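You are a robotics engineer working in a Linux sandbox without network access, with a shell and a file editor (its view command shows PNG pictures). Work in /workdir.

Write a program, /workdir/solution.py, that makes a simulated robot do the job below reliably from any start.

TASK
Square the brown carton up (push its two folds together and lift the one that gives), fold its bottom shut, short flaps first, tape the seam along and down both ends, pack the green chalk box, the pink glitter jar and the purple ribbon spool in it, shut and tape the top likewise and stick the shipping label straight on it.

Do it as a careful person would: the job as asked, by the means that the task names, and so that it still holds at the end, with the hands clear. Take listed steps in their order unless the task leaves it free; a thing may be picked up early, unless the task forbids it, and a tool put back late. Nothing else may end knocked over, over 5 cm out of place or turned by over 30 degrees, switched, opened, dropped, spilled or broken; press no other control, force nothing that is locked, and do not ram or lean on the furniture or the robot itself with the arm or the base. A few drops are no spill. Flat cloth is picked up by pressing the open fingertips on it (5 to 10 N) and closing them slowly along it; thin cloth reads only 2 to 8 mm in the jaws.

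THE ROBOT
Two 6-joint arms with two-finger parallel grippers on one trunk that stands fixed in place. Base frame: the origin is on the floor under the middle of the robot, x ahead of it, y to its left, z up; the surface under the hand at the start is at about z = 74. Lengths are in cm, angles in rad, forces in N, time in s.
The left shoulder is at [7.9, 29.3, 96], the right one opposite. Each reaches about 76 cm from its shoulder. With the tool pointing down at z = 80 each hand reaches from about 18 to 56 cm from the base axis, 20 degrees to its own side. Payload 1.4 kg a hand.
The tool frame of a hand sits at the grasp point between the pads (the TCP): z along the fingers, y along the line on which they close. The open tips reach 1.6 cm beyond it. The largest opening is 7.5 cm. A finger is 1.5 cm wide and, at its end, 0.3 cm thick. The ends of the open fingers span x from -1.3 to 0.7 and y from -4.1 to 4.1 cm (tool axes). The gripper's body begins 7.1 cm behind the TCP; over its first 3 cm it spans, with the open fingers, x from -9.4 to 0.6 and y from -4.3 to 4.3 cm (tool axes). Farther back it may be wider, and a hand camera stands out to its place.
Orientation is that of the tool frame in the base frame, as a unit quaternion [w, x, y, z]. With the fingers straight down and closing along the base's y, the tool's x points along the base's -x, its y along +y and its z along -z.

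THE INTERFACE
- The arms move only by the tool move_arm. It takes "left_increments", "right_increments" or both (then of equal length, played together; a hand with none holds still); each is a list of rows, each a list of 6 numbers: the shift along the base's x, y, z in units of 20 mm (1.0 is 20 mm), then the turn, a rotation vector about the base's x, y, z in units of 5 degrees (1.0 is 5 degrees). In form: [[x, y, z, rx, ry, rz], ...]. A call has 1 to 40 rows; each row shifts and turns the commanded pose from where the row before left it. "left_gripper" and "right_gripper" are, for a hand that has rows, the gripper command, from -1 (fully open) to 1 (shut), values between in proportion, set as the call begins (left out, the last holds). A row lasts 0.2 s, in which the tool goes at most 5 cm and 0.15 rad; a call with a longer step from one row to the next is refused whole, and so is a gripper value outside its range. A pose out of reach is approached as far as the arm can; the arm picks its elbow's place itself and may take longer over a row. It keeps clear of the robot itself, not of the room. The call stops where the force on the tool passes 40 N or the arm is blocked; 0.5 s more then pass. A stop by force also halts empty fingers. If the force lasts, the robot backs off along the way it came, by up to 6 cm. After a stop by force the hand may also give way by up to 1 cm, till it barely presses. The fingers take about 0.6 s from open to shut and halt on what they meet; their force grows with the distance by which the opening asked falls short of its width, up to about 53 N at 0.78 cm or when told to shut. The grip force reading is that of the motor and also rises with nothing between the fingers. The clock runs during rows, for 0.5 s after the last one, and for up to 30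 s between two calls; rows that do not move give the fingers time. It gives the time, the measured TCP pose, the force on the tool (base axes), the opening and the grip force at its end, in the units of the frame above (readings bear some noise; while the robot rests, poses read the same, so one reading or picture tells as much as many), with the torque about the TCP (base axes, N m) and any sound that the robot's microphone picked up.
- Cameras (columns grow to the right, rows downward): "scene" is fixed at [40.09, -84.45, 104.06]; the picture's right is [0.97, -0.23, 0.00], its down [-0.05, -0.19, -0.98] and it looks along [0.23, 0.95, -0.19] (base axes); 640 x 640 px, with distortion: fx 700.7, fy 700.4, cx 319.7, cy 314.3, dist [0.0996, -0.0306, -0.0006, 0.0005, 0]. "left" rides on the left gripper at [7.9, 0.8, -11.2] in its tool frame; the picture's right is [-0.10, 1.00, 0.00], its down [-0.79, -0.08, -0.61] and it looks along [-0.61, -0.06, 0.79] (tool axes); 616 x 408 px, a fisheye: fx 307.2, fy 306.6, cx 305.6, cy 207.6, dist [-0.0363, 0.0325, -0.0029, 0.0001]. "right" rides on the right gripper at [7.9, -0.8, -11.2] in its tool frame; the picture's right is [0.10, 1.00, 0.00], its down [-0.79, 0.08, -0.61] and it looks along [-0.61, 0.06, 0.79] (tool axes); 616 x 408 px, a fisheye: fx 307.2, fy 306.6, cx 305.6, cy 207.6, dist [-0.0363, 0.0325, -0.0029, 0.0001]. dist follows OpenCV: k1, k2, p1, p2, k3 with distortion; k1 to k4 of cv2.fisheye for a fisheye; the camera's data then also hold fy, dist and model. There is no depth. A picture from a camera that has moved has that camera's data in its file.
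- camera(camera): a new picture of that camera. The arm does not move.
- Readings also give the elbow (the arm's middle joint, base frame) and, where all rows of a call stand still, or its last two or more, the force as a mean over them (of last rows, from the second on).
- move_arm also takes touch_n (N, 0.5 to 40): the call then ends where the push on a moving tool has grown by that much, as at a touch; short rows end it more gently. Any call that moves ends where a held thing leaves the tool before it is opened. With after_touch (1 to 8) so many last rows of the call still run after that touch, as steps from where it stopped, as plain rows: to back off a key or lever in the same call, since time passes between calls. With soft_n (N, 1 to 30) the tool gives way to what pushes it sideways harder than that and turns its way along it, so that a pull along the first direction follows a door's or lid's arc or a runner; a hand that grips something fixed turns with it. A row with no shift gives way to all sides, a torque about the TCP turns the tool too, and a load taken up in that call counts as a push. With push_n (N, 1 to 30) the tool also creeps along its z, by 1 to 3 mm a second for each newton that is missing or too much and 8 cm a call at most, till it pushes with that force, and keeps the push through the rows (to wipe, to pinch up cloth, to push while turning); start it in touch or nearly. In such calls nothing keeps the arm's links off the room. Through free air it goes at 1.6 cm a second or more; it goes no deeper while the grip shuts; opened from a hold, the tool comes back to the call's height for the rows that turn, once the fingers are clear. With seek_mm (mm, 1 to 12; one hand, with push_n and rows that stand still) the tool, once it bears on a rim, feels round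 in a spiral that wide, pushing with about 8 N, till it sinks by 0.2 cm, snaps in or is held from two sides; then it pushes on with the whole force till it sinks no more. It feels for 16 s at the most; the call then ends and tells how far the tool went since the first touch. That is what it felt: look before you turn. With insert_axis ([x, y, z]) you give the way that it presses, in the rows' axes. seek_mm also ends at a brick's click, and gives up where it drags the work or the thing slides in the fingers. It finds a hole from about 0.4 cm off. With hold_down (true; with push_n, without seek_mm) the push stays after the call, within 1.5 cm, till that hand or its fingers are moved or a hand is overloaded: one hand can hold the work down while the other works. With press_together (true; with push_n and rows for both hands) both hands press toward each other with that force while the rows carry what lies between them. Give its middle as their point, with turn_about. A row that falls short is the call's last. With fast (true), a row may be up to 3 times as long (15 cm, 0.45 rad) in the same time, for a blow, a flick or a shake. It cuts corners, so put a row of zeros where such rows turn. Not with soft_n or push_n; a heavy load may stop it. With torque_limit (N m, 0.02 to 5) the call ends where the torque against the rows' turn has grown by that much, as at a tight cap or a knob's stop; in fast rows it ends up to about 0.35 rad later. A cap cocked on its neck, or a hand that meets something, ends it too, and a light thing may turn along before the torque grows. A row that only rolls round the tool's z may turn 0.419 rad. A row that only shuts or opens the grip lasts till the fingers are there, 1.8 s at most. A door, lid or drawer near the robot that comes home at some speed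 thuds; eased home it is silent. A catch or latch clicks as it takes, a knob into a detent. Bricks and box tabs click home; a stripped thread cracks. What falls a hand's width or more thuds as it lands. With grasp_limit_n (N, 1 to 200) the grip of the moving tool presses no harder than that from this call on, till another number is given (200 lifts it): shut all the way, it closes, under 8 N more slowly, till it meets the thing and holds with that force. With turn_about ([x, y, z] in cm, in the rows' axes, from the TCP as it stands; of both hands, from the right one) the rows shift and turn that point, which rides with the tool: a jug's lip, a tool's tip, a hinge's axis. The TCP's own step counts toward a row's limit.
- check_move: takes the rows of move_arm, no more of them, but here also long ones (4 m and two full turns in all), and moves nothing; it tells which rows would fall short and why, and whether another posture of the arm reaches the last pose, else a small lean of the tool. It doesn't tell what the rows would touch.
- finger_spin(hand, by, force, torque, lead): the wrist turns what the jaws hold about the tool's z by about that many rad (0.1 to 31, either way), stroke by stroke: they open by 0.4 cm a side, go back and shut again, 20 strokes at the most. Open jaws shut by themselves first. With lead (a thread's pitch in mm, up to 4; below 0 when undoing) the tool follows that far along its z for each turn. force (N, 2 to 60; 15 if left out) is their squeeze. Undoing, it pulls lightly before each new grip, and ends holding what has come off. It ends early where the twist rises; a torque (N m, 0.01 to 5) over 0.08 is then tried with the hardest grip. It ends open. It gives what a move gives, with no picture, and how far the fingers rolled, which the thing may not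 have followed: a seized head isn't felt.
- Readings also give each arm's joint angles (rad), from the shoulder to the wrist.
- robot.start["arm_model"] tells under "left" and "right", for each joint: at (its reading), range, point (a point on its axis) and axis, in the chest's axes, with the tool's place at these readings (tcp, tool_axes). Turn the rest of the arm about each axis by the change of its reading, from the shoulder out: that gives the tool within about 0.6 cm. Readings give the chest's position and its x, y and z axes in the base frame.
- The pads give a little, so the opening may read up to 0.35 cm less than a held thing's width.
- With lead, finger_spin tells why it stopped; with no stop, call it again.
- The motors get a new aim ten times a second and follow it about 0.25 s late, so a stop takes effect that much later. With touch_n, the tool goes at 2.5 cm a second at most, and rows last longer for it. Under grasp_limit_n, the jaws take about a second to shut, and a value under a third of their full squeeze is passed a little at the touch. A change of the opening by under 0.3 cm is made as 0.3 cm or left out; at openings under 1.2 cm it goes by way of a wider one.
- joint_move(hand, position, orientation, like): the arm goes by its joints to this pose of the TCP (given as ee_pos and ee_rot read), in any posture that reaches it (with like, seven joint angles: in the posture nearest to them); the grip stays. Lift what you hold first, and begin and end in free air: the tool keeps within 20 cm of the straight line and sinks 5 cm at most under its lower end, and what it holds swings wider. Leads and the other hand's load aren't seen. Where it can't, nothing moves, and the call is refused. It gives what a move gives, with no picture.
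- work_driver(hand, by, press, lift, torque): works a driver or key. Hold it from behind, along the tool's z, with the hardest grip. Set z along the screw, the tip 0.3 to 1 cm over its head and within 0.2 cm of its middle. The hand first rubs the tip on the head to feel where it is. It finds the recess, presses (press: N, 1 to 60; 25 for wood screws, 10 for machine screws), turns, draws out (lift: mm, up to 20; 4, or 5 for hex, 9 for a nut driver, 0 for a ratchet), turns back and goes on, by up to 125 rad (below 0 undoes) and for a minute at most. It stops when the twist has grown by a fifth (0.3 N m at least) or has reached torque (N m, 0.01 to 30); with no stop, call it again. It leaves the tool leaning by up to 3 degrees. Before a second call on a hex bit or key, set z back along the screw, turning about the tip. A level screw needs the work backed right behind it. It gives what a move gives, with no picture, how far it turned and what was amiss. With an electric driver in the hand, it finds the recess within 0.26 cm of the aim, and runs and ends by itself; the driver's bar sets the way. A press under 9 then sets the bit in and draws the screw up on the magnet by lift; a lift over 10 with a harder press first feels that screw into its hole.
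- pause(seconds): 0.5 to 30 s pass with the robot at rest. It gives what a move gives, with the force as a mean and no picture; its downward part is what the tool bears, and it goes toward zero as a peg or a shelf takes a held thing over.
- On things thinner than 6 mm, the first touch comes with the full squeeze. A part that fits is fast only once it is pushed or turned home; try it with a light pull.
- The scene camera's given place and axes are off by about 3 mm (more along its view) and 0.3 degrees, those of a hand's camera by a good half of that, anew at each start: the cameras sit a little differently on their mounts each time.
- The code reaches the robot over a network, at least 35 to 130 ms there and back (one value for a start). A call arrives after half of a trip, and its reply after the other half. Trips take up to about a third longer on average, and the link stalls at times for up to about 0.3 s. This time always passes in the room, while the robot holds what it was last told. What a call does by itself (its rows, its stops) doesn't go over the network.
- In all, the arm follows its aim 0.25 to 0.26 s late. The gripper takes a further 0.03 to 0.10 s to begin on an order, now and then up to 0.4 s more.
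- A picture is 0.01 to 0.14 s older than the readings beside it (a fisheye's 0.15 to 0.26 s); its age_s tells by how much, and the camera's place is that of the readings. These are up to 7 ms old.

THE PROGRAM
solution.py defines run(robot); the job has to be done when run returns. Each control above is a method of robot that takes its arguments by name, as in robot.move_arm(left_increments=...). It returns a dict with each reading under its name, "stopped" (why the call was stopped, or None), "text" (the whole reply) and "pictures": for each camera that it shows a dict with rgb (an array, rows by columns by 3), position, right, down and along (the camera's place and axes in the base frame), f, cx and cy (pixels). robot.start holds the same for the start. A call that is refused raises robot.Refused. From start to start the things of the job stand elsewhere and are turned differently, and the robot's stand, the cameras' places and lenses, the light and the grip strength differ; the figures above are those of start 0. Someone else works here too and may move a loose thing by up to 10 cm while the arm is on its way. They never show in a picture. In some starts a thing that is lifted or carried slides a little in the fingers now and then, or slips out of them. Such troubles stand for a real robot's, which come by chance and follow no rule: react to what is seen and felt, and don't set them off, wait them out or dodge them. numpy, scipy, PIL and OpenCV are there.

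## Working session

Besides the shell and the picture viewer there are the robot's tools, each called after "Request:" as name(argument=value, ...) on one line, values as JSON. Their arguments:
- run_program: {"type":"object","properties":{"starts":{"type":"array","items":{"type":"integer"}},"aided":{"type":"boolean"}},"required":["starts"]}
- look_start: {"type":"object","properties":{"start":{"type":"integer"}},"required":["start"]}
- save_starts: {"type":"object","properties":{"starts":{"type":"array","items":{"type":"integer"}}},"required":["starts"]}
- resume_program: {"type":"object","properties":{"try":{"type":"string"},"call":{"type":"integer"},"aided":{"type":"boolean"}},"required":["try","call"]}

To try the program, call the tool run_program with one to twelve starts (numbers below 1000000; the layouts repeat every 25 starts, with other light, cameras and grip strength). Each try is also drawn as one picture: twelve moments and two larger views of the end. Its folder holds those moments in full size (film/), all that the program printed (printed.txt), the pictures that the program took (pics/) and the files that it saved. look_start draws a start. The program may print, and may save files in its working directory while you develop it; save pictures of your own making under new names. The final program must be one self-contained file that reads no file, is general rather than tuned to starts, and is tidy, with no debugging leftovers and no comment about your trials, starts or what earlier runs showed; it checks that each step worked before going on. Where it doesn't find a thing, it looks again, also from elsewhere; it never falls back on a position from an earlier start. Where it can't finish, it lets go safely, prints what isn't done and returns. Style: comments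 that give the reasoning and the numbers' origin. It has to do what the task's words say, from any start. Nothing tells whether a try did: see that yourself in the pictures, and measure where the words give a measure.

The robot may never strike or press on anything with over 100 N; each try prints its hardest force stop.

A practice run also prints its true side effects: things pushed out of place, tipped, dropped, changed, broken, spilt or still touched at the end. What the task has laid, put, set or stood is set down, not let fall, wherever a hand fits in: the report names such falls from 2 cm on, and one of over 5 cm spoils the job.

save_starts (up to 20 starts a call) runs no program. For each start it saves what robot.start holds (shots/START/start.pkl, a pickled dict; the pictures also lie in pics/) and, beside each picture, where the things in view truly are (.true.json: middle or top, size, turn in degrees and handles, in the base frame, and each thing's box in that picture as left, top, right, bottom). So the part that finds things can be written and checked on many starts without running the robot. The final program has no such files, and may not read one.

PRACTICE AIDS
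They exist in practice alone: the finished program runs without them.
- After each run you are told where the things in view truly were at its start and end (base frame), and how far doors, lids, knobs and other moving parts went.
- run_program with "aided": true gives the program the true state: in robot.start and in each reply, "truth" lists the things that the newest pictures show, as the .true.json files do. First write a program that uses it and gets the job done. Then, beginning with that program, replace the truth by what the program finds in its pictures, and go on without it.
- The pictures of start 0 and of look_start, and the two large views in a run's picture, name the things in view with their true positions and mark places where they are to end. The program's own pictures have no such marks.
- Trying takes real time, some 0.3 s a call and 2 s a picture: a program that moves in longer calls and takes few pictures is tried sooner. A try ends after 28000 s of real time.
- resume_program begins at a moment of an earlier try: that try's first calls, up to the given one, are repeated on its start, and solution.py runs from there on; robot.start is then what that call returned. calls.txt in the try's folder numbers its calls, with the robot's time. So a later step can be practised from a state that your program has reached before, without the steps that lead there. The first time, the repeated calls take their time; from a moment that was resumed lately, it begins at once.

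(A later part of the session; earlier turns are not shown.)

```bash
cd /workdir; cat src/22_fit.py src/25_shapes.py src/28_look.py
```

```text
# ---------------------------------------------------------------- fitting models to pictures
# A model is a list of convex parts, (corner points, colour), the nearer ones last.

class Patch:
    """The part of a picture round a thing, redrawn as a pinhole camera aimed at it would see it,
    so that straight edges are straight."""

    def __init__(self, view, centre, radius):
        ray = centre - view.pose.p
        half = np.tan(np.arcsin(min(radius / np.linalg.norm(ray), 0.75)))
        self.view, self.pose = view, Pose(view.pose.p, axes(ray, x=view.pose.R[:, 0]))
        self.size = int(np.clip(2 * half * view.focal[0], 150, 330))
        self.focal = self.size / 2 / half
        u, v = np.meshgrid(*[(np.arange(self.size) - self.size / 2) / self.focal] * 2)
        source = view.project(self.pose(np.column_stack([u.ravel(), v.ravel(), np.ones(u.size)])))
        self.source, self.tints = source.reshape(self.size, self.size, 2).astype(np.float32), {}

    def tint(self, name):
        if name not in self.tints:
            self.tints[name] = cv2.remap(self.view.tint(name), self.source, None, cv2.INTER_LINEAR)
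        return self.tints[name]

    def masks(self, parts):
        """For each colour, the pixels in which the model shows it."""
        colours = list({colour for _, colour in parts})
        canvas = np.zeros((self.size, self.size), np.uint8)
        for points, colour in parts:
            local = (points - self.pose.p) @ self.pose.R
            pixels = local[:, :2] / np.maximum(local[:, 2:], 2) * self.focal + self.size / 2
            cv2.fillConvexPoly(canvas, cv2.convexHull((16 * pixels).astype(np.int32)), colours.index(colour) + 1, shift=4)
        return {colour: (canvas == k + 1).view(np.uint8) for k, colour in enumerate(colours) if colour}

    def evidence(self, parts):
        return sum(cv2.mean(self.tint(colour), mask)[0] * cv2.countNonZero(mask) for colour, mask in self.masks(parts).items())


def agreement(patches, parts):
    """Of all pixels that have a colour in the model or in the pictures, the share that has it in both."""
    both = either = 0
    for patch in patches:
        masks = patch.masks(parts)
        near = cv2.dilate(sum(masks.values()), np.ones((patch.size // 10,) * 2, np.uint8)) > 0
        for colour, mask in masks.items():
            tint = patch.tint(colour)
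            both += ((tint > 0) & (mask > 0)).sum()
            either += ((tint > 0) & near | (tint < 0) & (mask > 0)).sum()
    return both / (either + 100)


def fit(patches, model, guesses, steps):
    """The numbers for which model(*numbers) best covers its colours, and how well it then agrees.
    The six best guesses are improved a little, the best of these to the end."""
    def cost(u):
        return -sum(patch.evidence(model(*u * steps)) for patch in patches)

    def improve(start, scale, tries):
        found = minimize(cost, start, method="Nelder-Mead",
                         options={"initial_simplex": start + scale * np.vstack([0 * start, np.eye(len(start))]),
                                  "maxfev": tries * len(start), "xatol": 0.01, "fatol": np.inf})
        return found.fun, found.x

    best = min((improve(start, 1, 15) for start in sorted(np.divide(guesses, steps), key=cost)[:6]), key=lambda found: found[0])[1]
    for scale in (-1, 0.3):
        best = improve(best, scale, 40)[1]
    return best * steps, agreement(patches, model(*best * steps))


def patches_of(views, centre, radius, count=4):
    """Patches from the nearest views that show centre and much of what is round it."""
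    spots = centre + np.vstack([circle(0.2 * radius, 0, 8), circle(0.5 * radius, 0, 8)])
    shown = {view: view.sample(1.0 - view.hidden, spots).mean() for view in views}
    views = sorted((view for view in views if shown[view] > 0.4), key=lambda view: np.linalg.norm(view.pose.p - centre) / shown[view] ** 2)
    return [Patch(view, centre, radius) for view in views[:count]]


def colour_map(views, colour, grid):
    """The mean evidence of a colour on a grid of points, over the views that see each."""
    seen = np.array([view.sample(view.tint(colour), grid.reshape(-1, 3)) for view in views])
    return (seen.sum(0) / (np.abs(seen).sum(0) + 0.3)).reshape(grid.shape[:2])


def peaks(grid, score, apart, least):
    """The grid points, best first, that have the highest score within apart steps."""
    found = np.argwhere((score == maximum_filter(score, int(apart))) & (score > least))
    return [(grid[i, j], score[i, j]) for i, j in sorted(found, key=lambda peak: -score[tuple(peak)])]


def blots(views, colour, z, size, area):
    """The three likeliest places where a blot of a colour and about that size lies on a level."""
    step = min(1.0, size / 12)
    grid = table_grid(*area, step, z)
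    score = gaussian_filter(np.maximum(colour_map(views, colour, grid), 0), size / 3 / step, mode="constant")
    return [place for place, _ in peaks(grid, score, size / step, max(0.02, 0.3 * score.max()))[:3]]


def rims(views, radius, z, area):
    """The places where a level circle of that radius follows edges in the views, light on dark
    or dark on light, each with the share of the circle that does."""
    step = 0.12  # a pixel at the usual distance
    knots, reach = table_grid(*area, 8 * step, z), int(radius / step) + 3

    def fine(values):
        """Only every eighth point is projected, to save time."""
        return cv2.resize(values.reshape(*knots.shape[:2], -1).astype(np.float32), None, fx=8, fy=8)

    def round_ring(values, weights=1):
        return cv2.filter2D(values, -1, (ring * weights).astype(np.float32), borderType=cv2.BORDER_CONSTANT)

    offsets = step * (np.arange(-reach, reach + 1)[:, None] + 1j * np.arange(-reach, reach + 1))
    ring = np.exp(-((np.abs(offsets) - radius) / step) ** 2)
    ring /= ring.sum()
    # Doubled angles make the sense of an edge immaterial.
    doubled, total, cover = 2 * np.angle(offsets), 0, 0
    for view in views:
        source = fine(view.project(knots.reshape(-1, 3)))
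        light, seen = (cv2.remap(channel, source, None, cv2.INTER_LINEAR) for channel in (view.light, 1 - view.hidden.astype(np.float32)))
        a, b = np.gradient(cv2.GaussianBlur(np.log(light + 0.05), (7, 7), 0.8))
        # A step of 3 % in brightness, about the grain's height, counts half.
        weight = (cv2.erode(seen, np.ones((5, 5))) > 0.99) / (a * a + b * b + 0.012 ** 2)
        score = round_ring((a * a - b * b) * weight, np.cos(doubled)) + round_ring(2 * a * b * weight, np.sin(doubled))
        # Pictures taken from different postures agree to about 0.3 cm.
        total = total + 0.2 * score + 0.8 * cv2.dilate(score, np.ones((3, 3) if len(views) < 3 else (7, 7))).clip(0)
        cover = cover + seen
    return peaks(fine(knots).astype(float), gaussian_filter(total / (0.3 + round_ring(cover)), 1.5), radius / step, 0.2)[:8]


# ---------------------------------------------------------------- the things on the table
# Each has its origin on the table; the sizes (cm) are measured in calibrated pictures.

def cuboid(low, high):
    return np.array([(x, y, z) for x in (low[0], high[0]) for y in (low[1], high[1]) for z in (low[2], high[2])], float)


def drum(radius, low, high):
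    return np.vstack([circle(radius, low), circle(radius, high)])


ITEMS = {"chalk box": vec(8.8, 5.2, 2.4), "glitter jar": vec(4.6, 4.6, 3.6), "ribbon spool": vec(5.2, 5.2, 2.8)}
LABEL = cuboid((-5, -3.1, 7.5), (5, 3.1, 7.5))
SHAPES = {
    "flat carton": [(cuboid((-16.7, -12, 0.5), (16.7, 12, 1.1)), "card")],
    "gun": [(drum(5.5, 0.5, 5.3) + (-10.5, 6.2, 0), "orange"), (circle(3.75, 5.3) + (-10.5, 6.2, 0), "blue"),
            (cuboid((-29.8, 2.3, 1.3), (-17, 4.4, 4.5)), "blue")],
    "chalk box": [(cuboid((-4.4, -2.6, 0), (4.4, 2.6, 2.4)), "green"), (cuboid((-3.9, -2.1, 2.4), (3.9, 2.1, 2.4)), None)],
    "feeder": [(cuboid((-1.4, -6, 0), (9.2, 6, 7.3)), "slate"), (LABEL, "white")],  # under the label's middle, x away from the robot
    "leaflet": [(np.array([(x, y, z) for x, z in ((0, 0), (13.4, 26.5)) for y in (-21, 21)]), "white")],
}
# To search for each: a colour of it, that colour's middle in its frame and width, and headings to try.
CLUES = {"flat carton": ("card", (0, 0, 1), 24, (0, 45, 90, 135)), "gun": ("orange", (-10.5, 6.2, 4.5), 10, range(0, 360, 5)),
         "chalk box": ("green", (0, 0, 1.8), 7, (0, 45, 90, 135)), "feeder": ("slate", (4, 0, 5), 12, (-40, 0, 40)),
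         "leaflet": ("white", (3, 0, 6), 24, (-15, 0, 15))}
# The block that each takes up, in its own frame.
BLOCKS = {"flat carton": (Pose((0, 0, 0.65)), vec(17, 12.1, 0.65)), "gun": (Pose((-14.2, 5.1, 2.9)), vec(15.7, 6.6, 2.9)),
          "feeder": (Pose((3.9, 0, 3.8)), vec(5.4, 6, 3.8)), "label": (Pose(7.4 * Z), vec(5, 3.1, 0.3)),
          "leaflet": (Pose((13.8, 0, 9.6), rot(Y, 26.8)), vec(8, 21, 15)),
          **{name: (Pose(size[2] / 2 * Z), size / 2) for name, size in ITEMS.items()}}
TABLE_HALF = vec(35, 60)
EVERYWHERE = vec(20, -90), vec(95, 45)


def posed(pose, parts):
    return [(pose(points), colour) for points, colour in parts]


def refine(views, name, guesses):
    """The pose, near the guesses, in which a thing's shape fits the views best, and how well."""
    points = np.vstack([points for points, _ in SHAPES[name]])
    middle = (points.min(0) + points.max(0)) / 2
    centres = np.array([guess(middle) for guess in guesses])
    radius = 1.1 * np.linalg.norm(points - middle, axis=1).max() + 2 + np.ptp(centres, axis=0).max() / 2
    patches = patches_of(views, centres.mean(0), radius, 8 if name == "leaflet" else 4)  # no one view shows all of that
    if not patches:
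        return guesses[0], 0.0

    def pose(x, y, yaw):
        return flat(x, y, yaw) @ Pose(-middle * (1, 1, 0))

    numbers, quality = fit(patches, lambda *numbers: posed(pose(*numbers), SHAPES[name]),
                           [numbers_of(guess @ Pose(middle)) for guess in guesses],
                           vec(radius / 8, radius / 8, 10))
    return pose(*numbers), quality


def search_round(views, name, area, taken):
    """The jar is nearly as grey as the table, so both round things are found by the rim of their
    top. The spool's has a purple ring (log B/G over 0.1), the jar's no colour at all; a ring
    printed on the leaflet is lighter and yellower than that."""
    radius = ITEMS[name][0] / 2
    for place, share in rims(views, radius, TABLE + ITEMS[name][2], area):
        top = place + np.vstack([circle(part * radius, 0) for part in (0.2, 0.5, 0.72, 0.8, 0.88)])
        looks = [[view.sample(channel, top) for channel in (view.light, *view.chroma.transpose(2, 0, 1))]
                 for view in views if view.sample(1.0 - view.hidden, top).mean() > 0.6]
        if looks and all(to_block(vec(*place, radius - 0.5)[None], *block) > 0 for block in taken):
            light, purple, colourful = np.median([(np.median(light), np.percentile(blue, 85), np.percentile(np.abs([red, blue]), 85))
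                                                  for light, red, blue in looks], 0)
            if purple > 0.06 if name == "ribbon spool" else purple < 0.05 and colourful < 0.12 and (light < 1.1 or purple > -0.035):
                return flat(*place[:2], 0), share
    return None, 0.0


def search(views, name, area=EVERYWHERE, taken=()):
    """Looks for a thing all over an area, but not in the blocks that are taken by others.
    Returns its pose and how well it fits there."""
    if name not in SHAPES:
        return search_round(views, name, area, taken)
    colour, middle, size, headings = CLUES[name]
    found = [refine(views, name, [flat(*place[:2], yaw) @ Pose(vec(-1, -1, 0) * middle) for yaw in headings])
             for place in blots(views, colour, TABLE + middle[2], size, area)]
    return max(found, key=lambda found: found[1], default=(None, 0.0))


def search_table(views):
    """The frame in the middle of the table top: where a rectangle of its size covers most grey."""
    grid, found = table_grid(vec(0, -130), vec(130, 90), 1.0), []
    for yaw in range(-6, 7):
        turned = grid @ rot(Z, yaw).T
        cover = uniform_filter(colour_map(views, "table", turned), (2 * TABLE_HALF).astype(int) - 1, mode="constant")
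        found.append((cover.max(), *turned[np.unravel_index(cover.argmax(), cover.shape)][:2], yaw))
    return flat(*max(found)[1:])


# ---------------------------------------------------------------- looking for things

PARK = {side: Pose((27, 52 * g, 99), rot(Y, -20) @ DOWN) for side, g in SIDES.items()}
# Till the table has been seen, the arms stay 10 cm above it and short of its far side.
UNKNOWN = {"unseen": (Pose((60, 0, TABLE)), vec(40, 99, 8)), "far side": (Pose((83, 0, TABLE)), vec(20, 99, 28))}
GAZE = unit((-0.34, 0, 0.94))  # a line of sight (tool axes) that passes clear over the fingers


def vantages(rig, side, target, distances, tilts, through=()):
    """Joint angles, line of sight and tool pose of the ways in which a hand's camera can look at
    target from those distances and angles to the vertical, unhindered but by the blocks in through."""
    blocks = [block for name, block in rig.room.items() if name not in through]
    clear, found = clearances(rig, side), []
    for distance, tilt, bearing in product(distances, tilts, range(0, 360, 30)):
        ray = rot(Z, bearing) @ vec(sind(tilt), 0, -cosd(tilt))
        sight = np.array([(*target - back * ray, 1.0) for back in np.arange(3, distance, 1.5)])
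        if all(to_block(sight, *block) > 0 for block in blocks):
            for roll in range(0, 360, 30):
                pose = tip_at(target - distance * ray, rot(ray, roll) @ axes(ray, x=X) @ axes(GAZE, x=X).T, CAMERA)
                q, margin = inverse(side, pose)
                if margin > 0.17 and clear(q).min() > 2:
                    found.append((q, ray, pose))
    return found


def look_from(rig, side, pose):
    travel(rig, side, pose, rest=2)
    rig.arms[side].outlook = rig.aim(side)
    return rig.look(side)


def outlooks(rig, side, target, distances=(24, 32, 42), tilts=(10, 30, 50), through=()):
    """Pictures of target, one after the other, each from the handiest place not yet tried."""
    options = vantages(rig, side, target, distances, tilts, through)
    while options:
        _, ray, pose = min(options, key=lambda option: np.abs(option[0] - rig.arms[side].read).sum())
        options = [option for option in options if option[1] @ ray < cosd(25)]
        with suppress(NoWay):
            yield look_from(rig, side, pose)


def block_at(name, pose):
    return pose @ BLOCKS[name][0], BLOCKS[name][1]


def plain(name, pose):
    """Round things have no heading."""
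    return pose if name in SHAPES else Pose(pose.p)


def parts_of(name):
    return (name, "label") if name == "feeder" else (name,)


def put(rig, name, pose):
    rig.things[name] = pose = plain(name, pose)
    rig.room.update({part: block_at(part, pose) for part in parts_of(name)})


def recognise(rig, views, name, area=EVERYWHERE):
    """Notes a thing's place if the views show it. A true fit agrees in 60 to 80 % of the pixels
    or of the rim (print and glare take the rest), a chance one in under 35 %. A doubtful find
    from afar is looked at from near by."""
    pose, quality = search(views, name, area, [block for other, block in rig.room.items() if other not in (name, *UNKNOWN)])
    note("  sees", name, pose and numbers_of(pose), quality, len(views))  # DEV
    if quality <= 0.4:
        return area is EVERYWHERE and quality > 0.25 and look_near(rig, name, "left" if pose.p[1] > -15 else "right", pose)
    if name in ("flat carton", "chalk box") and name in rig.things and pose.R[:, 0] @ rig.things[name].R[:, 0] < 0:
        pose = pose @ Pose(R=rot(Z, 180))  # their outlines look the same from both ends
    put(rig, name, pose)
    return True


def look_near(rig, name, side, pose):
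    middle, views = pose(CLUES[name][1] if name in CLUES else 2 * Z), []
    for view in islice(outlooks(rig, side, middle, through=(*parts_of(name), *UNKNOWN)), 4):
        views.append(view)
        if len(views) > 1 and recognise(rig, views, name, (middle[:2] - 16, middle[:2] + 16)):
            return True
    return False


def find(rig, name, side):
    """Looks for a thing round its last place, then all over the table."""
    if name not in rig.things or not look_near(rig, name, side, rig.things[name]):
        views = []
        for side, g in SIDES.items():
            park(rig, OTHER[side])
            for x, y in product((40, 60), (5, 30, 55)):
                views += islice(outlooks(rig, side, vec(x, g * y - 15, TABLE + 3), through=UNKNOWN), 1)
        if not recognise(rig, views, name):
            raise Trouble(f"the {name} is not to be found")
    return rig.things[name]


def park(rig, side):
    if not alike(rig.aim(side), PARK[side], 3, 10):
        travel(rig, side, PARK[side])


def spotted(rig, side, name):
    """A thing's exact place, if the hand's camera shows it about where it is on record."""
    before, view = rig.things[name], rig.look(side)
    if name in SHAPES:
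        now, quality = refine([view], name, [before])
    else:
        now, quality = search([view], name, (before.p[:2] - 5, before.p[:2] + 5))
    note("  hover", rig.robot.n, name, now and numbers_of(before.inv() @ now), quality); showerr(rig, name, now)  # DEV
    if quality < 0.35 or not alike(now, before, 1.5, 8):
        return None
    # The flatter the line of sight, the less it tells of a small thing's distance.
    ray = unit(before.p - view.pose.p) * (1, 1, 0) * (name in ITEMS)
    return now + (before.p - now.p) @ ray * ray


def close_in(rig, side, name, choose, gap, hover=6.0):
    """Takes the open fingers down round a thing, in the grip (in its frame) that choose(its pose)
    gives, and returns that grip. Someone may move it meanwhile, so the hand looks from above and once
    more when it is down; it does without that only if a search has just found the thing unmoved."""
    def tool(up):
        return eased(rig, side, rig.things[name] @ grip + up * Z)

    unmoved = False
    for _ in range(6):
        grip = choose(rig.things[name])
        travel(rig, side, tool(hover), gap=gap, rest=2)
        now = spotted(rig, side, name)
        if now or unmoved:
            put(rig, name, now or rig.things[name])
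            rig.go(side, tool(2.5))
            rig.settle(side)
            rig.go(side, tool(0), speed=0.6, rest=2)
            if rig.lag(side)[2] < 0.7 and (spotted(rig, side, name) or unmoved):
                return grip
            rise(rig, side, hover, speed=1.2)
        before = rig.things[name]
        unmoved = alike(find(rig, name, side), before, 1.5, 6)
    raise Trouble(f"the {name} does not stay in its place")
```

```bash
cd /workdir; cat src/30_calib.py src/35_carton.py src/38_square.py
```

```text
# ---------------------------------------------------------------- the flat carton
# Frame: origin on the table under its middle, x from the raised fold (where the long wall
# lies on top) to the low fold, y along the folds. Sizes are fitted to its outline in pictures.

def flat_outline(slots):
    """Edges of the flat carton's upper face, which slopes from 1.25 cm to 0.76 at the low fold."""
    segments = [((-17, -4.5, 1.25), (-17, 4.5, 1.25), -X), ((17, -4.2, 0.76), (17, 4.2, 0.76), X)]
    for g in (1, -1):
        segments += [((-16.2, 12.12 * g, 1.25), (2.2, 12.12 * g, 1.25), g * Y),
                     ((3.8, 11.8 * g, 1.23), (16.1, 11.8 * g, 0.79), g * Y),
                     ((-16.67, 5.6 * g, 1.25), (-16.67, 11.6 * g, 1.25), -X),
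                     ((16.62, 5.4 * g, 0.77), (16.62, 11.3 * g, 0.77), X)]
        if slots:
            segments += [((2.65, 5.8 * g, 1.25), (2.65, 11.2 * g, 1.25), X),
                         ((3.28, 5.8 * g, 1.24), (3.28, 11.2 * g, 1.24), -X)]
    return sample_edges(segments)


def match_flat(view, carton):
    """Finds the flat carton's outline in one picture, letting the camera move freely about the
    tool. Returns model points, their pixels and the edges' normals, or None."""
    channel, first = view.brown(), view.pose
    pivot, move = first(vec(0, 0, 13)), np.zeros(6)

    def moved(m):
        return first.turned(exp(m[3:]), pivot) + m[:3]

    for reach in (35, 20, 10, 4, 2.5, 2):
        points, outward, along = flat_outline(reach < 5)
        view.pose = moved(move)
        pixels, normals, ok = view.edges(channel, carton(points), outward @ carton.R.T, along @ carton.R.T, reach, 12)
        view.pose = first
        if ok.sum() < 40:
            return None
        points, pixels, normals = points[ok], pixels[ok], normals[ok]

        def misses(m):
            off = ((view.project(carton(points), moved(m)) - pixels) * normals).sum(1)
            return np.r_[off, m[:3] * 0.3, m[3:] * 3]

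        move = least_squares(misses, move, loss="cauchy", f_scale=max(0.5, reach / 5), max_nfev=12).x
    close = np.abs(misses(move)[:-6]) < 1.0
    return (points[close], pixels[close], normals[close]) if close.sum() > 90 else None


def calibrate(rig, carton, matches):
    """Fits both arms' errors and the carton's place to all pictures of it at once. Returns
    whether that worked."""
    # How far each unknown is expected to be off: joint zeros, hand mount, the arm's foot;
    # then the fixed camera (3 mm and 0.3 degrees by its data sheet).
    arm_spread = np.r_[np.radians([1, 1.5, 1.5, 3, 2, 2]), [0.3] * 3, np.radians([0.5] * 3), [0.25] * 3]
    spread = np.r_[arm_spread, arm_spread, [0.3] * 3, np.radians([0.3] * 3)]

    def misses(u):
        e, place, out = u[:36] * spread, flat(*u[36:]), [u[:36] * 2.5]
        for view, (points, pixels, normals) in matches:
            if view.arm is None:
                pose = view.pose @ Pose(e[30:33], exp(e[33:]))
            else:
                pose = view.placed(e[:15] if view.arm.side == "left" else e[15:30])
            out.append(((view.project(place(points), pose) - pixels) * normals).sum(1) * 0.5)
        return np.concatenate(out)

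    u = least_squares(misses, np.r_[np.zeros(36), numbers_of(carton)], max_nfev=10).x
    note("calibration", len(matches), 2 * np.median(np.abs(misses(u)[36:])), u[36:])  # DEV
    if 2 * np.median(np.abs(misses(u)[36:])) > 0.7:  # pixels; a sound fit leaves about 0.45
        return False
    for side, error in zip(SIDES, (u[:30] * spread[:30]).reshape(2, 15)):
        arm = rig.arms[side]
        q = arm.joints(arm.aim)[0]
        arm.error = error
        arm.aim = arm.true_pose(q, arm.flex(q, arm.push))
    rig.scene_error = Pose(u[30:33] * spread[30:33], exp(u[33:36] * spread[33:]))
    put(rig, "flat carton", flat(*u[36:]))
    return True


def survey(rig):
    """Calibrates both arms on the flat carton, and finds everything in the same pictures."""
    rig.room, rig.scene_error = dict(UNKNOWN), Pose()
    views = [rig.look(side) for side in SIDES]
    rig.play({side: rig.swing(side, PARK[side]) for side in SIDES})
    for _ in range(3):
        views.append(rig.look("scene"))
        if not recognise(rig, views, "flat carton"):
            find(rig, "flat carton", "right")
        carton = rig.things["flat carton"]
        for side in ("right", "left"):
            # Eight postures with the joints set as differently as can be, visited nearest first.
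            options = vantages(rig, side, carton.p, (30, 38, 46), (10, 30, 50), ("unseen", "flat carton"))
            spread, chosen = vec(2, 1, 1, 1, 1, 0.6), options[:1]
            for _ in range(min(8, len(options)) - 1):
                chosen.append(max(options, key=lambda a: min(np.linalg.norm((a[0] - b[0]) * spread) for b in chosen)))
            while chosen:
                nearest = np.argmin([np.abs(q - rig.arms[side].read).max() for q, _, _ in chosen])
                views.append(look_from(rig, side, chosen.pop(nearest)[2]))
            park(rig, side)
        views.append(rig.look("scene"))
        if calibrated(rig, carton, views):
            break
        views = []
    else:
        raise Trouble("the arms could not be calibrated")
    take_stock(rig, views)
    dump_views('survey.pkl', views, carton=carton, truth=rig.robot.ever)  # DEV


def calibrated(rig, carton, views):
    """Whether all views agree after calibration; they don't if the carton was moved."""
    # Only the slots between the flaps tell its two ends apart.
    options = [(turned, [(view, match) for view in views if (match := match_flat(view, turned))])
               for turned in (carton, carton @ Pose(R=rot(Z, 180)))]
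    carton, matches = max(options, key=lambda option: sum(len(match[0]) for _, match in option[1]))
    if len(matches) < 0.7 * len(views) or not calibrate(rig, carton, matches):
        return False
    for view in views:
        view.pose = view.placed(view.arm.error) if view.arm else view.pose @ rig.scene_error
    return True


def take_stock(rig, views):
    rig.things["table"] = search_table(views)
    for name in ("leaflet", "feeder", "gun", "chalk box", "ribbon spool", "glitter jar"):
        if not recognise(rig, views, name):
            find(rig, name, "left")
    for name in UNKNOWN:
        del rig.room[name]


# ---------------------------------------------------------------- the squared carton
# Its place is a frame on the table under its middle: x along the seams and toward the left
# arm, y toward the robot. Its working end faces up, or, while it lies, the robot.

HALF = vec(10.35, 7.33, 5.28)  # half of the shut carton's outer size
FLAP = 7.0
CREASE = 5.1  # from the middle to the long flaps' creases; the short ones' are 0.4 nearer
OPEN_HALF = CREASE + FLAP


class Carton:
    def __init__(self, place):
        self.place, self.lying, self.shear = place, True, 0.0
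        self.flaps = np.zeros(4)  # at the working end: left, right, near, far; 0 is open, 90 shut
        self.taped, self.sealed = False, False  # whether that end is taped, and whether the other is
        self.labelled = False
        self.was = None  # the carton as it was before a move that has not been checked yet

    def expect(self, **state):
        """Notes what the move that now begins should make of it."""
        self.was = copy(self)
        vars(self).update(state)

    def middle(self):
        return self.place + Z * (HALF[1] * cosd(self.shear) if self.lying else HALF[2] if self.sealed else OPEN_HALF)

    def lid(self):
        """The frame level with the creases of the upper long flaps."""
        return self.middle() + CREASE * Z

    def top(self):
        """The frame on the upper face of the shut flaps."""
        return self.middle() + HALF[2] * Z

    def parts(self):
        body = self.middle() @ Pose(R=rot(X, -90 * self.lying))
        along, across, sheets = 10.3 * X, 7.3 * vec(sind(self.shear), cosd(self.shear), 0), []
        for out, side, crease, angle in zip((along, -along, across, -across), (across, across, along, along),
                                            (4.7, 4.7, CREASE, CREASE), self.flaps):
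            sheets.append([out + g * side + z * Z for g in (1, -1) for z in (CREASE, -CREASE)])
            for end, angle in ((1, angle), (-1, 90 * self.sealed)):
                flap = FLAP * (end * Z * cosd(angle) - unit(out) * sind(angle))
                sheets.append([out + g * (side - 0.65 * unit(side)) + end * crease * Z + t * flap for g in (1, -1) for t in (0, 1)])
        return [(body(sheet), "card") for sheet in sheets]

    def block(self):
        corners = self.place.inv()(np.vstack([sheet for sheet, _ in self.parts()]))
        return self.place @ Pose((corners.max(0) + corners.min(0)) / 2), np.ptp(corners, axis=0) / 2

    def fitted(self, views):
        """A copy with place, shear and flaps corrected to the outline in the views, and how well it fits."""
        def model(x, y, yaw, shear):
            most = 3 if self.sealed or self.taped else 15  # it springs back to within 10 degrees; tape holds it square
            seen.place, seen.shear = flat(x, y, yaw), np.clip(shear, -most, most)
            return seen.parts()

        def with_flap(k, angle):
            seen.flaps[k] = angle
            # A flap that is seen against card only keeps the angle it is meant to have.
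            return sum(patch.evidence(seen.parts()) for patch in patches) - 6 * abs(angle - self.flaps[k])

        seen, patches = copy(self), patches_of(views, self.middle().p, 25)
        seen.flaps, seen.was = self.flaps.copy(), None
        (x, y, yaw), before = numbers_of(self.place), self.place
        numbers, _ = fit(patches, model, [(x, y, yaw, self.shear)], vec(3, 3, 10, 8))
        for _ in range(2):
            # On a long way the fit may lose its heading, and the carton may leave the patches.
            if not alike(flat(*numbers[:3]), before, 3, 15):
                before = seen.place = flat(*numbers[:3])
                patches = patches_of(views, seen.middle().p, 25)
                numbers, _ = fit(patches, model, [(*numbers[:2], yaw + turn, self.shear) for turn in range(-60, 61, 30)], vec(3, 3, 10, 8))
        if not self.lying:
            numbers[2] = 100 + wrap(numbers[2] - 100, 180)  # standing, it looks the same from both sides
        model(*numbers)
        # The short flaps stay shut under a creased long one, and all of them under the tape.
        for k in range(4 if self.taped else 2 * (self.flaps[2:].max() > 20), 4):
            seen.flaps[k] = max(range(-20, 101, 5), key=lambda angle: with_flap(k, angle))
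        numbers, quality = fit(patches, model, [numbers], vec(0.7, 0.7, 3, 3))
        model(*numbers)
        return seen, quality


def see_carton(rig, carton):
    """Measures the carton from the fixed camera and from each free hand; returns the pictures.
    Its last move may have failed, so it is also tried as it was before."""
    rig.room["carton"] = carton.block()
    hands = [outlooks(rig, side, carton.middle().p, (37, 45), (35, 55), ["carton"]) for side in SIDES if not rig.arms[side].holds]
    views = []
    for _ in range(3):
        views = [view for hand in hands for view in islice(hand, 1)] + [rig.look("scene")] + views[:len(hands)]
        for view in views if "gun" in rig.room else ():  # its roll has the card's hue
            view.hide([placed(rig.things["gun"], GUN_BALLS)])
        seen, quality = max((guess.fitted(views) for guess in (carton, carton.was) if guess), key=lambda found: found[1])
        compare(rig, seen, quality, views)  # DEV
        # A true fit agrees in 80 % of the pixels or more. A false one needs all the shear it may have, or the brown floor.
        if quality > 0.75 and abs(seen.shear) < 14 and on_table(rig, seen.place.p[None]) > 0:
            vars(carton).update(vars(seen))
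            rig.room["carton"] = carton.block()
            return views
    raise Trouble("the carton does not look as it should")


def confirm_place(rig, place, middle, parts_at, gain):
    """With the hands about to touch the carton: makes sure that nobody has moved it meanwhile, which would
    show as a gain in agreement at another place. An alarm that a closer look has disproved is not repeated."""
    patches = patches_of([rig.look("scene")], middle, 25)
    if patches and not (rig.doubted and alike(rig.doubted, place, 1.5, 5)):
        numbers, quality = fit(patches, lambda *numbers: parts_at(flat(*numbers)), [numbers_of(place)], vec(3, 3, 10))
        note("  confirm", numbers - numbers_of(place), quality, agreement(patches, parts_at(place)))  # DEV
        if quality > agreement(patches, parts_at(place)) + gain and not alike(flat(*numbers), place, 2, 7):
            rig.doubted = place
            raise Trouble("the carton has been moved")


def confirm(rig, carton):
    parts = posed(carton.place.inv(), carton.parts())
    confirm_place(rig, carton.place, carton.middle().p, lambda place: posed(place, parts), 0.16)


# ---------------------------------------------------------------- squaring

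def measure_flat(rig):
    """The flat carton's place, to a millimetre or two, from its outline in both hands' pictures."""
    carton = rig.things["flat carton"]
    views = [view for side in SIDES for view in islice(outlooks(rig, side, carton.p, (32, 40, 48), through=["flat carton"]), 1)]
    if not recognise(rig, views + [rig.look("scene")], "flat carton"):
        find(rig, "flat carton", "right")
    carton = rig.things["flat carton"]
    matches = [(view, match) for view in views if (match := match_flat(view, carton))]
    if matches:
        def misses(numbers):
            return np.concatenate([((view.project(flat(*numbers)(points)) - pixels) * normals).sum(1) for view, (points, pixels, normals) in matches])

        put(rig, "flat carton", flat(*least_squares(misses, numbers_of(carton)).x))
    showflat(rig, len(matches))  # DEV
    return rig.things["flat carton"]


def confirm_flat(rig):
    carton = rig.things["flat carton"]
    confirm_place(rig, carton, carton.p, lambda place: posed(place, SHAPES["flat carton"]), 0.08)


def sliding_way(now, goal):
    """The flat carton is first shifted, then turned on the spot."""
    shifted = Pose(goal.p, now.R)
    return [a.toward(b, t) for a, b in ((now, shifted), (shifted, goal)) for t in (0.25, 0.5, 0.75, 1)]


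def drag_flat(rig, goal):
    """Presses fingertips on the flat carton, where they grip better than the table does, and slides
    it toward goal. One hand shifts it; it takes two, far apart, to turn it, by 40 degrees at a time."""
    now = rig.things["flat carton"]
    if np.linalg.norm(goal.p - now.p) > 4:
        goal, spots = Pose(goal.p, now.R), [{"right": vec(x, y, 0.6)} for x, y in ((0, 0), (7, 0), (-7, 0), (0, 6), (0, -6))]
    else:
        goal = Pose(goal.p, rot(Z, np.clip(heading(now.R.T @ goal.R[:, 0]), -40, 40)) @ now.R)
        spots = [{side: vec(g * x, g * y, 0.6) for side, g in SIDES.items()}
                 for x, y in product((-14, -8, 8, 14), (-9, 0, 9)) if (now.R @ (x, y, 0))[1] > 7]
    way = [now.toward(goal, t) for t in np.linspace(0, 1, 5)]

    def grips_at(side, spot):
        """The eight easiest ways to touch a spot: their ease, the grip, and the arm's balls along the way."""
        borne = on_table(rig, np.array([pose(spot) for pose in way])) / 2  # beyond the table's edge the carton would tip
        grips = [(min(1.2, borne, ease(rig, side, [pose @ grip for pose in way[::2]], 0, ("flat carton", "table"))) - lean / 100, grip)
                 for lean in (0, 15, 30, 45) for grip in (tip_at(spot, aslant(bearing, lean)) for bearing in range(0, 360, 30))]
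        return [(score, grip, [arm_balls(side, inverse(side, pose @ grip)[0], hand_balls(0)) for pose in way[::2]])
                for score, grip in sorted(grips, key=lambda option: -option[0])[:8]]

    def merit(hands):
        scores, grips, balls = zip(*hands)
        lever = np.linalg.norm(grips[0](TIP)[:2])
        if len(hands) == 1:
            return scores[0] - 0.02 * lever
        return min(*scores, min(map(to_balls, *balls)) - 1.5) + 0.06 * lever

    for side in SIDES:
        park(rig, side)
    hands = max((hands for option in spots for hands in product(*(grips_at(*spot) for spot in option.items()))), key=merit)
    grips = {side: grip for side, (_, grip, _) in zip(spots[0], hands)}

    def move(poses, up=0.0, speed=1.0, **options):
        paths = {side: rig.line(side, *[pose @ grip + up * Z for pose in poses], speed=speed, spin=0.06) for side, grip in grips.items()}
        count = max(map(len, paths.values()))
        rig.play({side: [path[k * len(path) // count] for k in range(count)] for side, path in paths.items()}, **options)

    for side, grip in grips.items():
        travel(rig, side, eased(rig, side, now @ grip + 4 * Z), gap=0)
    confirm_flat(rig)
    move([now], speed=0.7)
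    move([now] * 3, pushes=dict.fromkeys(grips, -4.5 * Z))
    put(rig, "flat carton", goal)
    move(way[1:], rest=2)
    # The soft arms end about 1 cm short, which is made up for.
    for side in grips:
        grips[side] += -rig.lag(side).clip(-1.5, 1.5) * (1, 1, 0) @ goal.R
    move([goal], rest=2)
    move([goal] * 2, pushes=dict.fromkeys(grips, NO_PUSH))
    move([goal], 4)


FOLD = 17.35  # from the flat carton's middle to the middle of a fingertip that touches a fold
SQUARED = 8.3  # from there to the squared carton's: 6.8 by its sizes, and the left hand gives way by the rest


def fold_tool(side, x, z):
    """Fingertips at a fold, in the flat carton's frame: the hand slants away from the carton, one
    finger above the other, so that the raised fold lodges between their tips."""
    g = SIDES[side]
    return tip_at(vec(x, 0, z), rot(Z, 10 * g) @ axes(vec(-g, 0, -1), x=Y))


def rising_fold(angle, x=-FOLD, z=0.0):
    """The right hand where the raised fold is when the short walls (14 cm) stand at that angle."""
    return fold_tool("right", x + 14 * (1 - cosd(angle)), z + 14 * sind(angle))


def square_up(rig):
    """The left hand backs the low fold; the right pushes the other toward it and lifts it. Returns
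    the carton as it should then lie."""
    flat_carton = rig.things["flat carton"]
    u = flat_carton.R[:, 0]

    def both(x, z, **options):
        rig.play({side: rig.line(side, flat_carton @ fold_tool(side, x[side], z[side]), speed=0.4) for side in SIDES}, **options)

    def tips():
        return {side: flat_carton.inv()(rig.where(side)(TIP)) for side in SIDES}

    def arc(first, last, force, sink, backed=True):
        angles = np.linspace(first, last, int(abs(last - first) / 4) + 2)[1:]
        path = [flat_carton @ rising_fold(a, x["right"] + (a > 90), floor["right"] - sink) for a in angles]
        rig.play({"right": path, "left": [rig.aim("left")]}, pushes={"right": force, "left": backed * (-(force @ u) * u - 2 * Z)})
        st(rig, f"arc {last}"); angles_(rig)  # DEV

    x = {side: g * (FOLD + 0.9) for side, g in SIDES.items()}
    for side, gap in (("left", 0), ("right", 0.7)):
        travel(rig, side, flat_carton @ fold_tool(side, x[side], 3.5), gap=gap)
    both(x, dict.fromkeys(SIDES, 2.0))
    rig.settle(*SIDES)
    confirm_flat(rig)
    # The table gives the tips' true height. The right one then slides the carton against the left,
    # just clear of the table: pressed on it, it would jam, and any higher ride up onto the card.
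    z = dict.fromkeys(SIDES, -0.8)
    both(x, z, pushes={"left": -2 * Z})
    floor = {side: tip[2] for side, tip in tips().items()}
    st(rig, "table"); note(tips())  # DEV
    z["right"] = floor["right"] + 0.1
    both(x, z, rest=1)
    x["right"] = tips()["left"][0] - 2 * FOLD + 0.4
    both(x, z, rest=1)
    st(rig, "touch"); note(tips())  # DEV
    if any(tip[2] > floor[side] + 0.4 for side, tip in tips().items()):
        raise Trouble("a fingertip rides on the carton")
    z["right"] = floor["right"] - 0.5
    both(x, z, rest=1)
    touching = tips()
    # The folds give from about 12 N on, and need 10 N till the walls stand at 40 degrees.
    rig.play({side: [rig.aim(side)] * 5 for side in SIDES}, pushes={"left": -16 * u - 3 * Z, "right": 15 * u - Z}, rest=2)
    st(rig, "push"); note(tips())  # DEV
    x = {side: tip[0] for side, tip in touching.items()}
    for first, last, force in ((0, 10, 16), (10, 22, 15), (22, 40, 10), (40, 60, 4), (60, 90, 2)):
        arc(first, last, force * unit(u * (20 + 14 * cosd(last)) - Z * 14 * sind(last)), 0.5 + min(1, last / 60))
        if np.linalg.norm(rig.lag("right")) > 4.5:
            raise Trouble("the carton did not open")
    # Creases spring back by two fifths, so the walls are bent on to 135 degrees and held there.
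    # For that the right fingers straddle the fold and press down, and the left hand makes way.
    rig.go("right", flat_carton @ rising_fold(90, x["right"] + 1, floor["right"] + 0.3), gap=3.5, speed=0.5, rest=1)
    arc(90, 91, u - 8 * Z, 0.9)
    arc(91, 102, u - 10 * Z, 0.9)
    rig.go("left", rig.aim("left") + (4 * u + Z), push=NO_PUSH)
    rig.go("left", rig.aim("left") + (4 * u + 9 * Z))
    arc(102, 124, -7 * Z, 0.9, backed=False)
    rig.robot.pause(seconds=30)
    arc(124, 85, NO_PUSH, 0.9, backed=False)
    rig.shift("right", 4 * Z - 4 * u)
    del rig.room["flat carton"]
    return Carton(flat_carton @ Pose(SQUARED * X))
```

```bash
cd /workdir; cat src/40_box.py src/50_flaps.py
```

```text
# ---------------------------------------------------------------- moving the carton

# Side, splay and flip, as for pinch; in all of them the wide side of the palm is clear of the carton.
FLAP_PINCHES = ([("left", splay, 1) for splay in (120, 130, 135)] + [("right", splay, -1) for splay in (55, 85, 105)]
                + [("right", splay, 1) for splay in (80, 100, 120)])


def pinch(pitch, splay, flip):
    """Tool pose, about the lying carton's middle, that pinches the upper long flap halfway along,
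    the fingers pitch degrees off the flap's plane and splay degrees off the crease."""
    lean = vec(0, -cosd(pitch), -sind(pitch))
    return Pose(vec(0, CREASE, 7.15) - 3.5 * lean, axes(X * cosd(splay) + lean * sind(splay), y=flip * np.cross(lean, X)))


def standing_way(rig, carton, place):
    """How a hand takes the lying carton by a flap and stands it on its far end at place: the side
    and the tool's poses, or None. No wrist can turn all of the quarter turn, so the flap bends a
    little at the start. Hanging from it, the carton sags by some 16 degrees; it lands on its near
    edge and is tipped upright over that, which takes the hand farther."""
    lying, foot = carton.middle(), HALF[2] if carton.sealed else OPEN_HALF
    stood, sag = place @ Pose(R=rot(X, 90)) + foot * Z, (foot + CREASE + 3.5) * sind(16) * place.R[:, 1]
    corners = np.array([(0, y, z) for y in (-foot, OPEN_HALF) for z in (-HALF[1], HALF[1])])

    def tilted(angle):
        return stood.turned(rot(place.R[:, 0], angle - 90), place(HALF[1] * Y))

    def fits(side, pose):
        return rig.margin(side, pose) > 0.06 and from_trunk(arm_balls(side, inverse(side, pose)[0], hand_balls(6))[:-8]) > 1.0

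    options = []
    for side, *grasp in FLAP_PINCHES:
        low = next((p for p in range(20, 50, 3) if all(fits(side, lying @ pinch(p, *grasp) + (back * lying.R[:, 1] - 1.8 * Z)) for back in (0, 7))), 0)
        high = next((p for p in range(90, 60, -2) if fits(side, tilted(p) @ pinch(0, *grasp) + (sag + 4 * Z))
                     and fits(side, stood @ pinch(p - 90, *grasp) + 4 * Z)), 0)
        if low and high:
            options.append((2 * high - low, low, high, side, grasp))
    for _, low, high, side, grasp in sorted(options, reverse=True):
        first, level, lift = lying @ pinch(low, *grasp), (0.6 - 3.5 * sind(low)) * Z, []
        for t in np.linspace(0, 1, 21)[1:]:
            pose = lying.toward(tilted(high) + sag, t)
            pose += (TABLE + 4.0 * min(1, 2 * t) - pose(corners)[:, 2].min()) * Z
            lift.append(pose @ pinch(low * max(0, 1 - 1.5 * t) ** 1.5, *grasp))
        if all(rig.margin(side, pose) > 0.02 for pose in lift):
            note("  stand", low, high, side, grasp)  # DEV
            return side, [first + (7 * lying.R[:, 1] + level), first + level, first + Z, *lift,
                          tilted(high) @ pinch(0, *grasp), stood @ pinch(high - 90, *grasp)]
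    return None


def stand_up(rig, carton, places):
    """Stands the carton up at the first of the places that a hand can manage."""
    for place in places:
        if way := standing_way(rig, carton, place):
            break
    else:
        raise Trouble("no hand can stand the carton up")
    side, (before, around, shut, *lift, on_edge, stood) = way
    park(rig, OTHER[side])
    travel(rig, side, before, gap=6.0)
    confirm(rig, carton)
    rig.go(side, around, speed=1.2)
    rig.go(side, shut, speed=0.6, gap=0, rest=1)
    st(rig, 'shut', side)  # DEV
    carton.expect(place=place, lying=False)
    rig.play({side: lift})
    rig.go(side, on_edge, stood, speed=0.7)
    rig.grip(side, 4)
    rig.shift(side, -2 * stood.R[:, 2], speed=1)
    rise(rig, side, 7, speed=1.2)


def flap_grips(height):
    """Pinches, in the standing carton's frame, of the near long flap whose crease is at that height."""
    return [Pose((x, 7.15, height + FLAP - 2.3), aslant(bearing, lean)) for lean in (0, 10, -10, 20, -20) for x in (0, -4, 4) for bearing in (0, 180)]


def carry_carton(rig, carton, goal):
    """Pinches the near long flap of the open carton and takes the carton toward goal, as far as the
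    wrist can turn, with its far edge just trailing on the table."""
    park(rig, "left")
    for part in (1, 0.6, 0.35):
        way = [carton.place.toward(goal, t) for t in np.linspace(0, part, 16)]
        score, grip = max(((min(0.8, ease(rig, "right", [pose @ grip for pose in way[::5]], 5, ["carton"])), grip)
                           for grip in flap_grips(carton.lid().p[2] - TABLE)), key=lambda option: option[0])
        if score > 0.3:
            break
    else:
        raise Trouble("the right hand cannot reach the carton's flap")
    travel(rig, "right", eased(rig, "right", way[0] @ grip + 6 * Z), gap=5.0)
    confirm(rig, carton)
    rig.go("right", way[0] @ grip, speed=1.2)
    rig.grip("right", 0)
    carton.expect(place=way[-1])
    rig.play({"right": [pose @ grip + 0.8 * Z for pose in way] + [way[-1] @ grip]})
    rig.grip("right", 4.0)
    rise(rig, "right", 6)


def nudge(rig, carton, turn):
    """Turns the standing carton by that angle, with a fingertip on its near wall 9 cm from the middle.
    Its radius of gyration being 7.3 cm, it pivots about a point 6 cm to the other side."""
    def tool(out):
        return carton.place @ tip_at(vec(-9 * np.sign(turn), HALF[1] + out, 8), aslant(90, 50))

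    park(rig, "left")
    travel(rig, "right", tool(3), gap=0)
    rig.go("right", tool(-15 * sind(abs(turn))), speed=0.5, rest=1)
    rig.go("right", tool(3))
    carton.expect(place=carton.place.turned(rot(Z, turn), carton.place(6 * np.sign(turn) * X)))


def pivot_grip(side, lying, out=0.0):
    """Tool pose, about a point of an end wall, that touches it with one corner of one fingertip;
    the finger's edges stand off by some 20 degrees, or a crease would catch on them."""
    splay, pitch, roll, tip = ((72, 30, 30, (0.7, -2.3, 1.6)) if side == "right" else
                               (29, 120, 148, (-1.3, -2.3, 1.6)) if lying else (29, 90, 212, (-1.3, 2.3, 1.6)))
    inward = -SIDES[side] * X
    fingers = inward * cosd(splay) - (Y * cosd(pitch) + Z * sind(pitch)) * sind(splay)
    return tip_at(-(HALF[0] + out) * inward, axes(fingers, x=inward) @ rot(Z, roll), vec(*tip))


def turning_way(carton, goal):
    """Where the line between the two pivots is as the carton is taken, lifted and set down at goal.
    The pivots lie to the robot's side of its middle, so that its weight turns it."""
    hold, foot = (vec(3.4, 0), -HALF[[2, 1]]) if carton.lying else (vec(4.5, -0.5), -vec(HALF[1], OPEN_HALF))
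    first = carton.middle() @ Pose((0, *hold))
    high = TABLE + np.hypot(*(hold - foot)) + 1.2
    last = goal @ Pose((0, -hold[1], hold[0] - foot[0] - 0.3))
    return first, first + (high - first.p[2]) * Z, last + (high - last.p[2]) * Z, last


def quarter_turn(rig, carton, goal):
    """Lifts the carton between two fingertips set on its end walls: it swings a quarter turn,
    top away from the robot, and is set down so. Two fingers a side would bind and slip."""
    (first, high, over, last), lying = turning_way(carton, goal), carton.lying

    def carry(pose, speed, squeeze=6.0, rest=0):
        ends = {side: pose @ pivot_grip(side, lying, -0.3) for side in SIDES}
        count = int(np.linalg.norm(ends["left"].p - rig.aim("left").p) / speed) + 3
        rig.play({side: [rig.aim(side).toward(ends[side], (k + 1) / count) for k in range(count)] for side in SIDES},
                 pushes={side: squeeze * (0.08 * Z - g * pose.R[:, 0]) for side, g in SIDES.items()}, rest=rest)
        showpivots(rig, pose)  # DEV

    for side in SIDES:
        travel(rig, side, first @ pivot_grip(side, lying, 3), gap=4.0)
    confirm(rig, carton)
    carry(first, 0.5, 0)
    carry(first, 0.5)
    carton.expect(place=goal, lying=not lying, flaps=np.zeros(4), taped=False, sealed=True)
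    carry(high, 0.4, rest=4)
    carry(over, 0.8)
    carry(last, 0.4)
    carry(last, 0.5, 0)
    rig.play({side: rig.line(side, last @ pivot_grip(side, lying, 3), speed=0.7) for side in SIDES})


# ---------------------------------------------------------------- flaps
# Tool poses are in the carton's lid frame.

OVERBEND = 138  # a crease that is held there for some seconds springs back to about level


def straddle(side, angle):
    """The jaws' opening on a short flap. The left hand leans away from it, so that a flap that lags
    would jam between its fingers unless they are well apart; later they must clear the other hand."""
    return 3.5 if side == "right" else np.interp(angle, (55, 105), (5.0, 3.0))


def short_flap_axes(side, angle):
    """The ways along a short flap at that angle, away from its crease, and across it, as it folds."""
    inward = -SIDES[side] * X
    return inward * sind(angle) + Z * cosd(angle), inward * cosd(angle) - Z * sind(angle)


def short_flap_tool(side, angle):
    """The tool on a short flap at that angle, 5.4 cm from its crease. The fingers straddle the flap and
    one pad pushes: on anything slipperier the tube slides askew. The hands lean apart as they draw near."""
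    along, across = short_flap_axes(side, angle)
    point = vec(10.17 * SIDES[side], 0, -0.4) + 5.4 * along - 0.2 * across
    if side == "right":
        R = rot(Y, np.interp(angle, (45, 80), (0, -8))) @ aslant(95, np.interp(angle, (0, 60, 90, 150), (33, 25, 25, 22)))
    else:  # it has to lean toward its shoulder, so it rolls to keep its flank off the wall
        R = aslant(0, np.interp(angle, (0, 45, 85, 115, 138), (40, 36, 38, 38, 28))) @ rot(Z, np.interp(angle, (45, 120), (90, 20)))
    return tip_at(point, R, vec(0.2, -straddle(side, angle) / 2, 1.6))


def fold_short(rig, carton):
    """Both hands fold both short flaps at once, so that their pushes on the light carton cancel."""
    lid, first = carton.lid(), dict(zip(SIDES, np.clip(carton.flaps[:2] - 8, 0, 80)))

    def angle(side, stage):  # a flap that is partly folded already has less far to go
        return np.interp(stage, (0, OVERBEND), (first[side], OVERBEND))

    def at(side, stage, out=0.0):
        return lid @ (short_flap_tool(side, angle(side, stage)) + SIDES[side] * out * X)

    def gaps(stage):
        return {side: straddle(side, angle(side, stage)) for side in SIDES}

    def push(side, stage):
        """A new crease is a spring up to 25 degrees and then yields to some 5 N; a worked one to half of that."""
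        usual = np.interp(stage, (9, 17, 26, 45, 75, 105), (2.6, 4.2, 5.2, 5.2, 4.2, 3.6)) * (1 if first[side] < 15 else 0.5)
        along, across = short_flap_axes(side, angle(side, stage))
        return lid.R @ (extra[side][0] * along + np.clip(usual + extra[side][1], 1, 8.5 if stage < 100 else 6) * across)

    # The fingers come down wide open, some 3 cm to either side of the flaps' edges, from above the long flaps.
    for side in SIDES:
        travel(rig, side, eased(rig, side, at(side, 0, 2) + (9.4 - 5.4 * cosd(first[side])) * Z), gap=6.0)
    rig.settle(*SIDES, within=0.3)
    confirm(rig, carton)
    rig.play({side: rig.line(side, at(side, 0, 2), speed=0.8) for side in SIDES})
    st(rig, 'astride')  # DEV
    if max(rig.lag(side)[2] for side in SIDES) > 1.0:
        raise Trouble("a finger has landed on a flap")
    rig.play({side: rig.line(side, at(side, 0), speed=0.4) for side in SIDES}, gaps(0))
    now, extra = 0, {side: np.zeros(2) for side in SIDES}
    for goal in (9, 17, 26, 35, 45, 58, 75, 105, OVERBEND):
        for _ in range(3):
            stages = np.linspace(now, goal, max(3, int((goal - now) / 5)) + 1)[1:]
            rig.play({side: [at(side, stage) for stage in stages] for side in SIDES}, gaps(goal), {side: push(side, goal) for side in SIDES})
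            # A hand that lags pushes harder: the arm yields 1 cm to 1.2 N across the fingers. One that
            # slides toward the crease, and so loses its lever, also pushes away from that.
            now, behind = goal, {side: -np.array(short_flap_axes(side, angle(side, goal))) @ lid.R.T @ rig.lag(side) for side in SIDES}
            for side in SIDES:
                extra[side] = np.clip(extra[side] + np.clip(1.2 * behind[side] - (0.6, 0), -1.5, 2), (0, -4), (2, 4))
            showbox(rig, f'{goal} behind {[f1(b) for b in behind.values()]} X {[f1(b) for b in extra.values()]} ' + polar_note(rig, lid, {s: angle(s, goal) for s in SIDES}))  # DEV
            worst = max(lag[1] for lag in behind.values())
            if worst < (0.6 if goal < 50 else 0.9):
                break
        if worst > 1.6 + (goal == OVERBEND):  # the last few degrees do not matter
            break  # a flap has caught; the next look shows what is left to do
    else:
        carton.flaps[:2] = 90
        rig.robot.pause(seconds=8)
    back = np.linspace(now - 8, 85 if now == OVERBEND else 0, 7)
    rig.play({side: [at(side, stage) for stage in back] for side in SIDES}, pushes=dict.fromkeys(SIDES, NO_PUSH))
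    rig.play({side: rig.line(side, eased(rig, side, rig.aim(side) + (3 * Z - 5 * rig.aim(side).R[:, 2]))) for side in SIDES})


def long_flap_tool(g, angle, back=0.0):
    """The left hand pinching the left upper corner of a long flap (g = 1: the near one)."""
    along = -g * Y * sind(angle) + Z * cosd(angle)
    fingers = -X * cosd(17) - along * sind(17)
    return Pose(vec(9.0, 7.15 * g, 0) + 5.4 * along - back * fingers, axes(fingers, x=-along))


def crease_long(rig, carton, g):
    """Rolls a long flap in; it springs back to 40 degrees. A pinch turns it by torque alone,
    where a push from the side would slide the light carton away."""
    k = 2 if g > 0 else 3
    lid, first = carton.lid() @ Pose((7.3 * g * sind(carton.shear), 0, 0)), np.clip(carton.flaps[k], -10, 30)

    def through(*angles):
        return {"left": [lid @ long_flap_tool(g, angle) for angle in np.linspace(*angles)]}

    park(rig, "right")
    travel(rig, "left", lid @ long_flap_tool(g, first, 5), gap=5.0)
    confirm(rig, carton)
    for _ in range(3):
        rig.go("left", lid @ long_flap_tool(g, first), speed=1.0)
        rig.grip("left", 0)
        st(rig, 'shut', 'left')  # DEV
        if rig.gap("left") > 0.12:  # the card reads 0.25
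            break
        rig.grip("left", 5.0)
        lid = lid @ Pose(-1.2 * X)
    else:
        raise Trouble("missed a long flap")
    rig.play(through(first, first, 2), pushes={"left": -3.8 * Z})
    with suppress(Halted):  # near its body the robot may deny the last few degrees
        rig.play(through(first, 76, 20))
    rig.robot.pause(seconds=2.5)
    showbox(rig)  # DEV
    carton.flaps[k] = 40
    rig.play(through(70, 46, 7), pushes={"left": NO_PUSH})
    rig.grip("left", 3.0)
    rig.go("left", lid @ long_flap_tool(g, 46, 5), speed=1.2)


EDGE = vec(0.5, 0, 1.6)  # the fingertips' straight edge, which touches when the hand leans its way

HOLD = 11.5  # N; the creases yield to about 10, and at 14 the robot takes the arm for blocked


def holding_tool(z, lean):
    return tip_at(vec(6.5, 0, z), aslant(0, lean + max(0, z - 2)), EDGE)


def hold_shut(rig, carton):
    """Presses both creased long flaps down with the left hand's fingers, one on each."""
    lid = carton.lid()
    # The steeper the hand, the less its soft wrist bends.
    lean = next((lean for lean in range(28, 36, 2) if all(rig.margin("left", lid @ holding_tool(z, lean)) > 0.1 for z in (2, 7.5))), 36)
    travel(rig, "left", lid @ holding_tool(7.5, lean), gap=7.5)
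    confirm(rig, carton)
    rig.go("left", lid @ holding_tool(3.5, lean), speed=0.7)
    rig.go("left", lid @ holding_tool(2, lean), speed=0.4, gap=4.0, push=-4 * Z)
    # The fingers now stay as they are: closing, they would drag one flap over the other.
    rig.go("left", lid @ holding_tool(0.2, lean), speed=0.25, push=-HOLD * Z, rest=3)
    st(rig, f'down {lean}', 'left'); showbox(rig)  # DEV
    if (rig.where("left")(EDGE) - lid.p)[2] > 1.6:
        raise Trouble("the long flaps do not go down")
```

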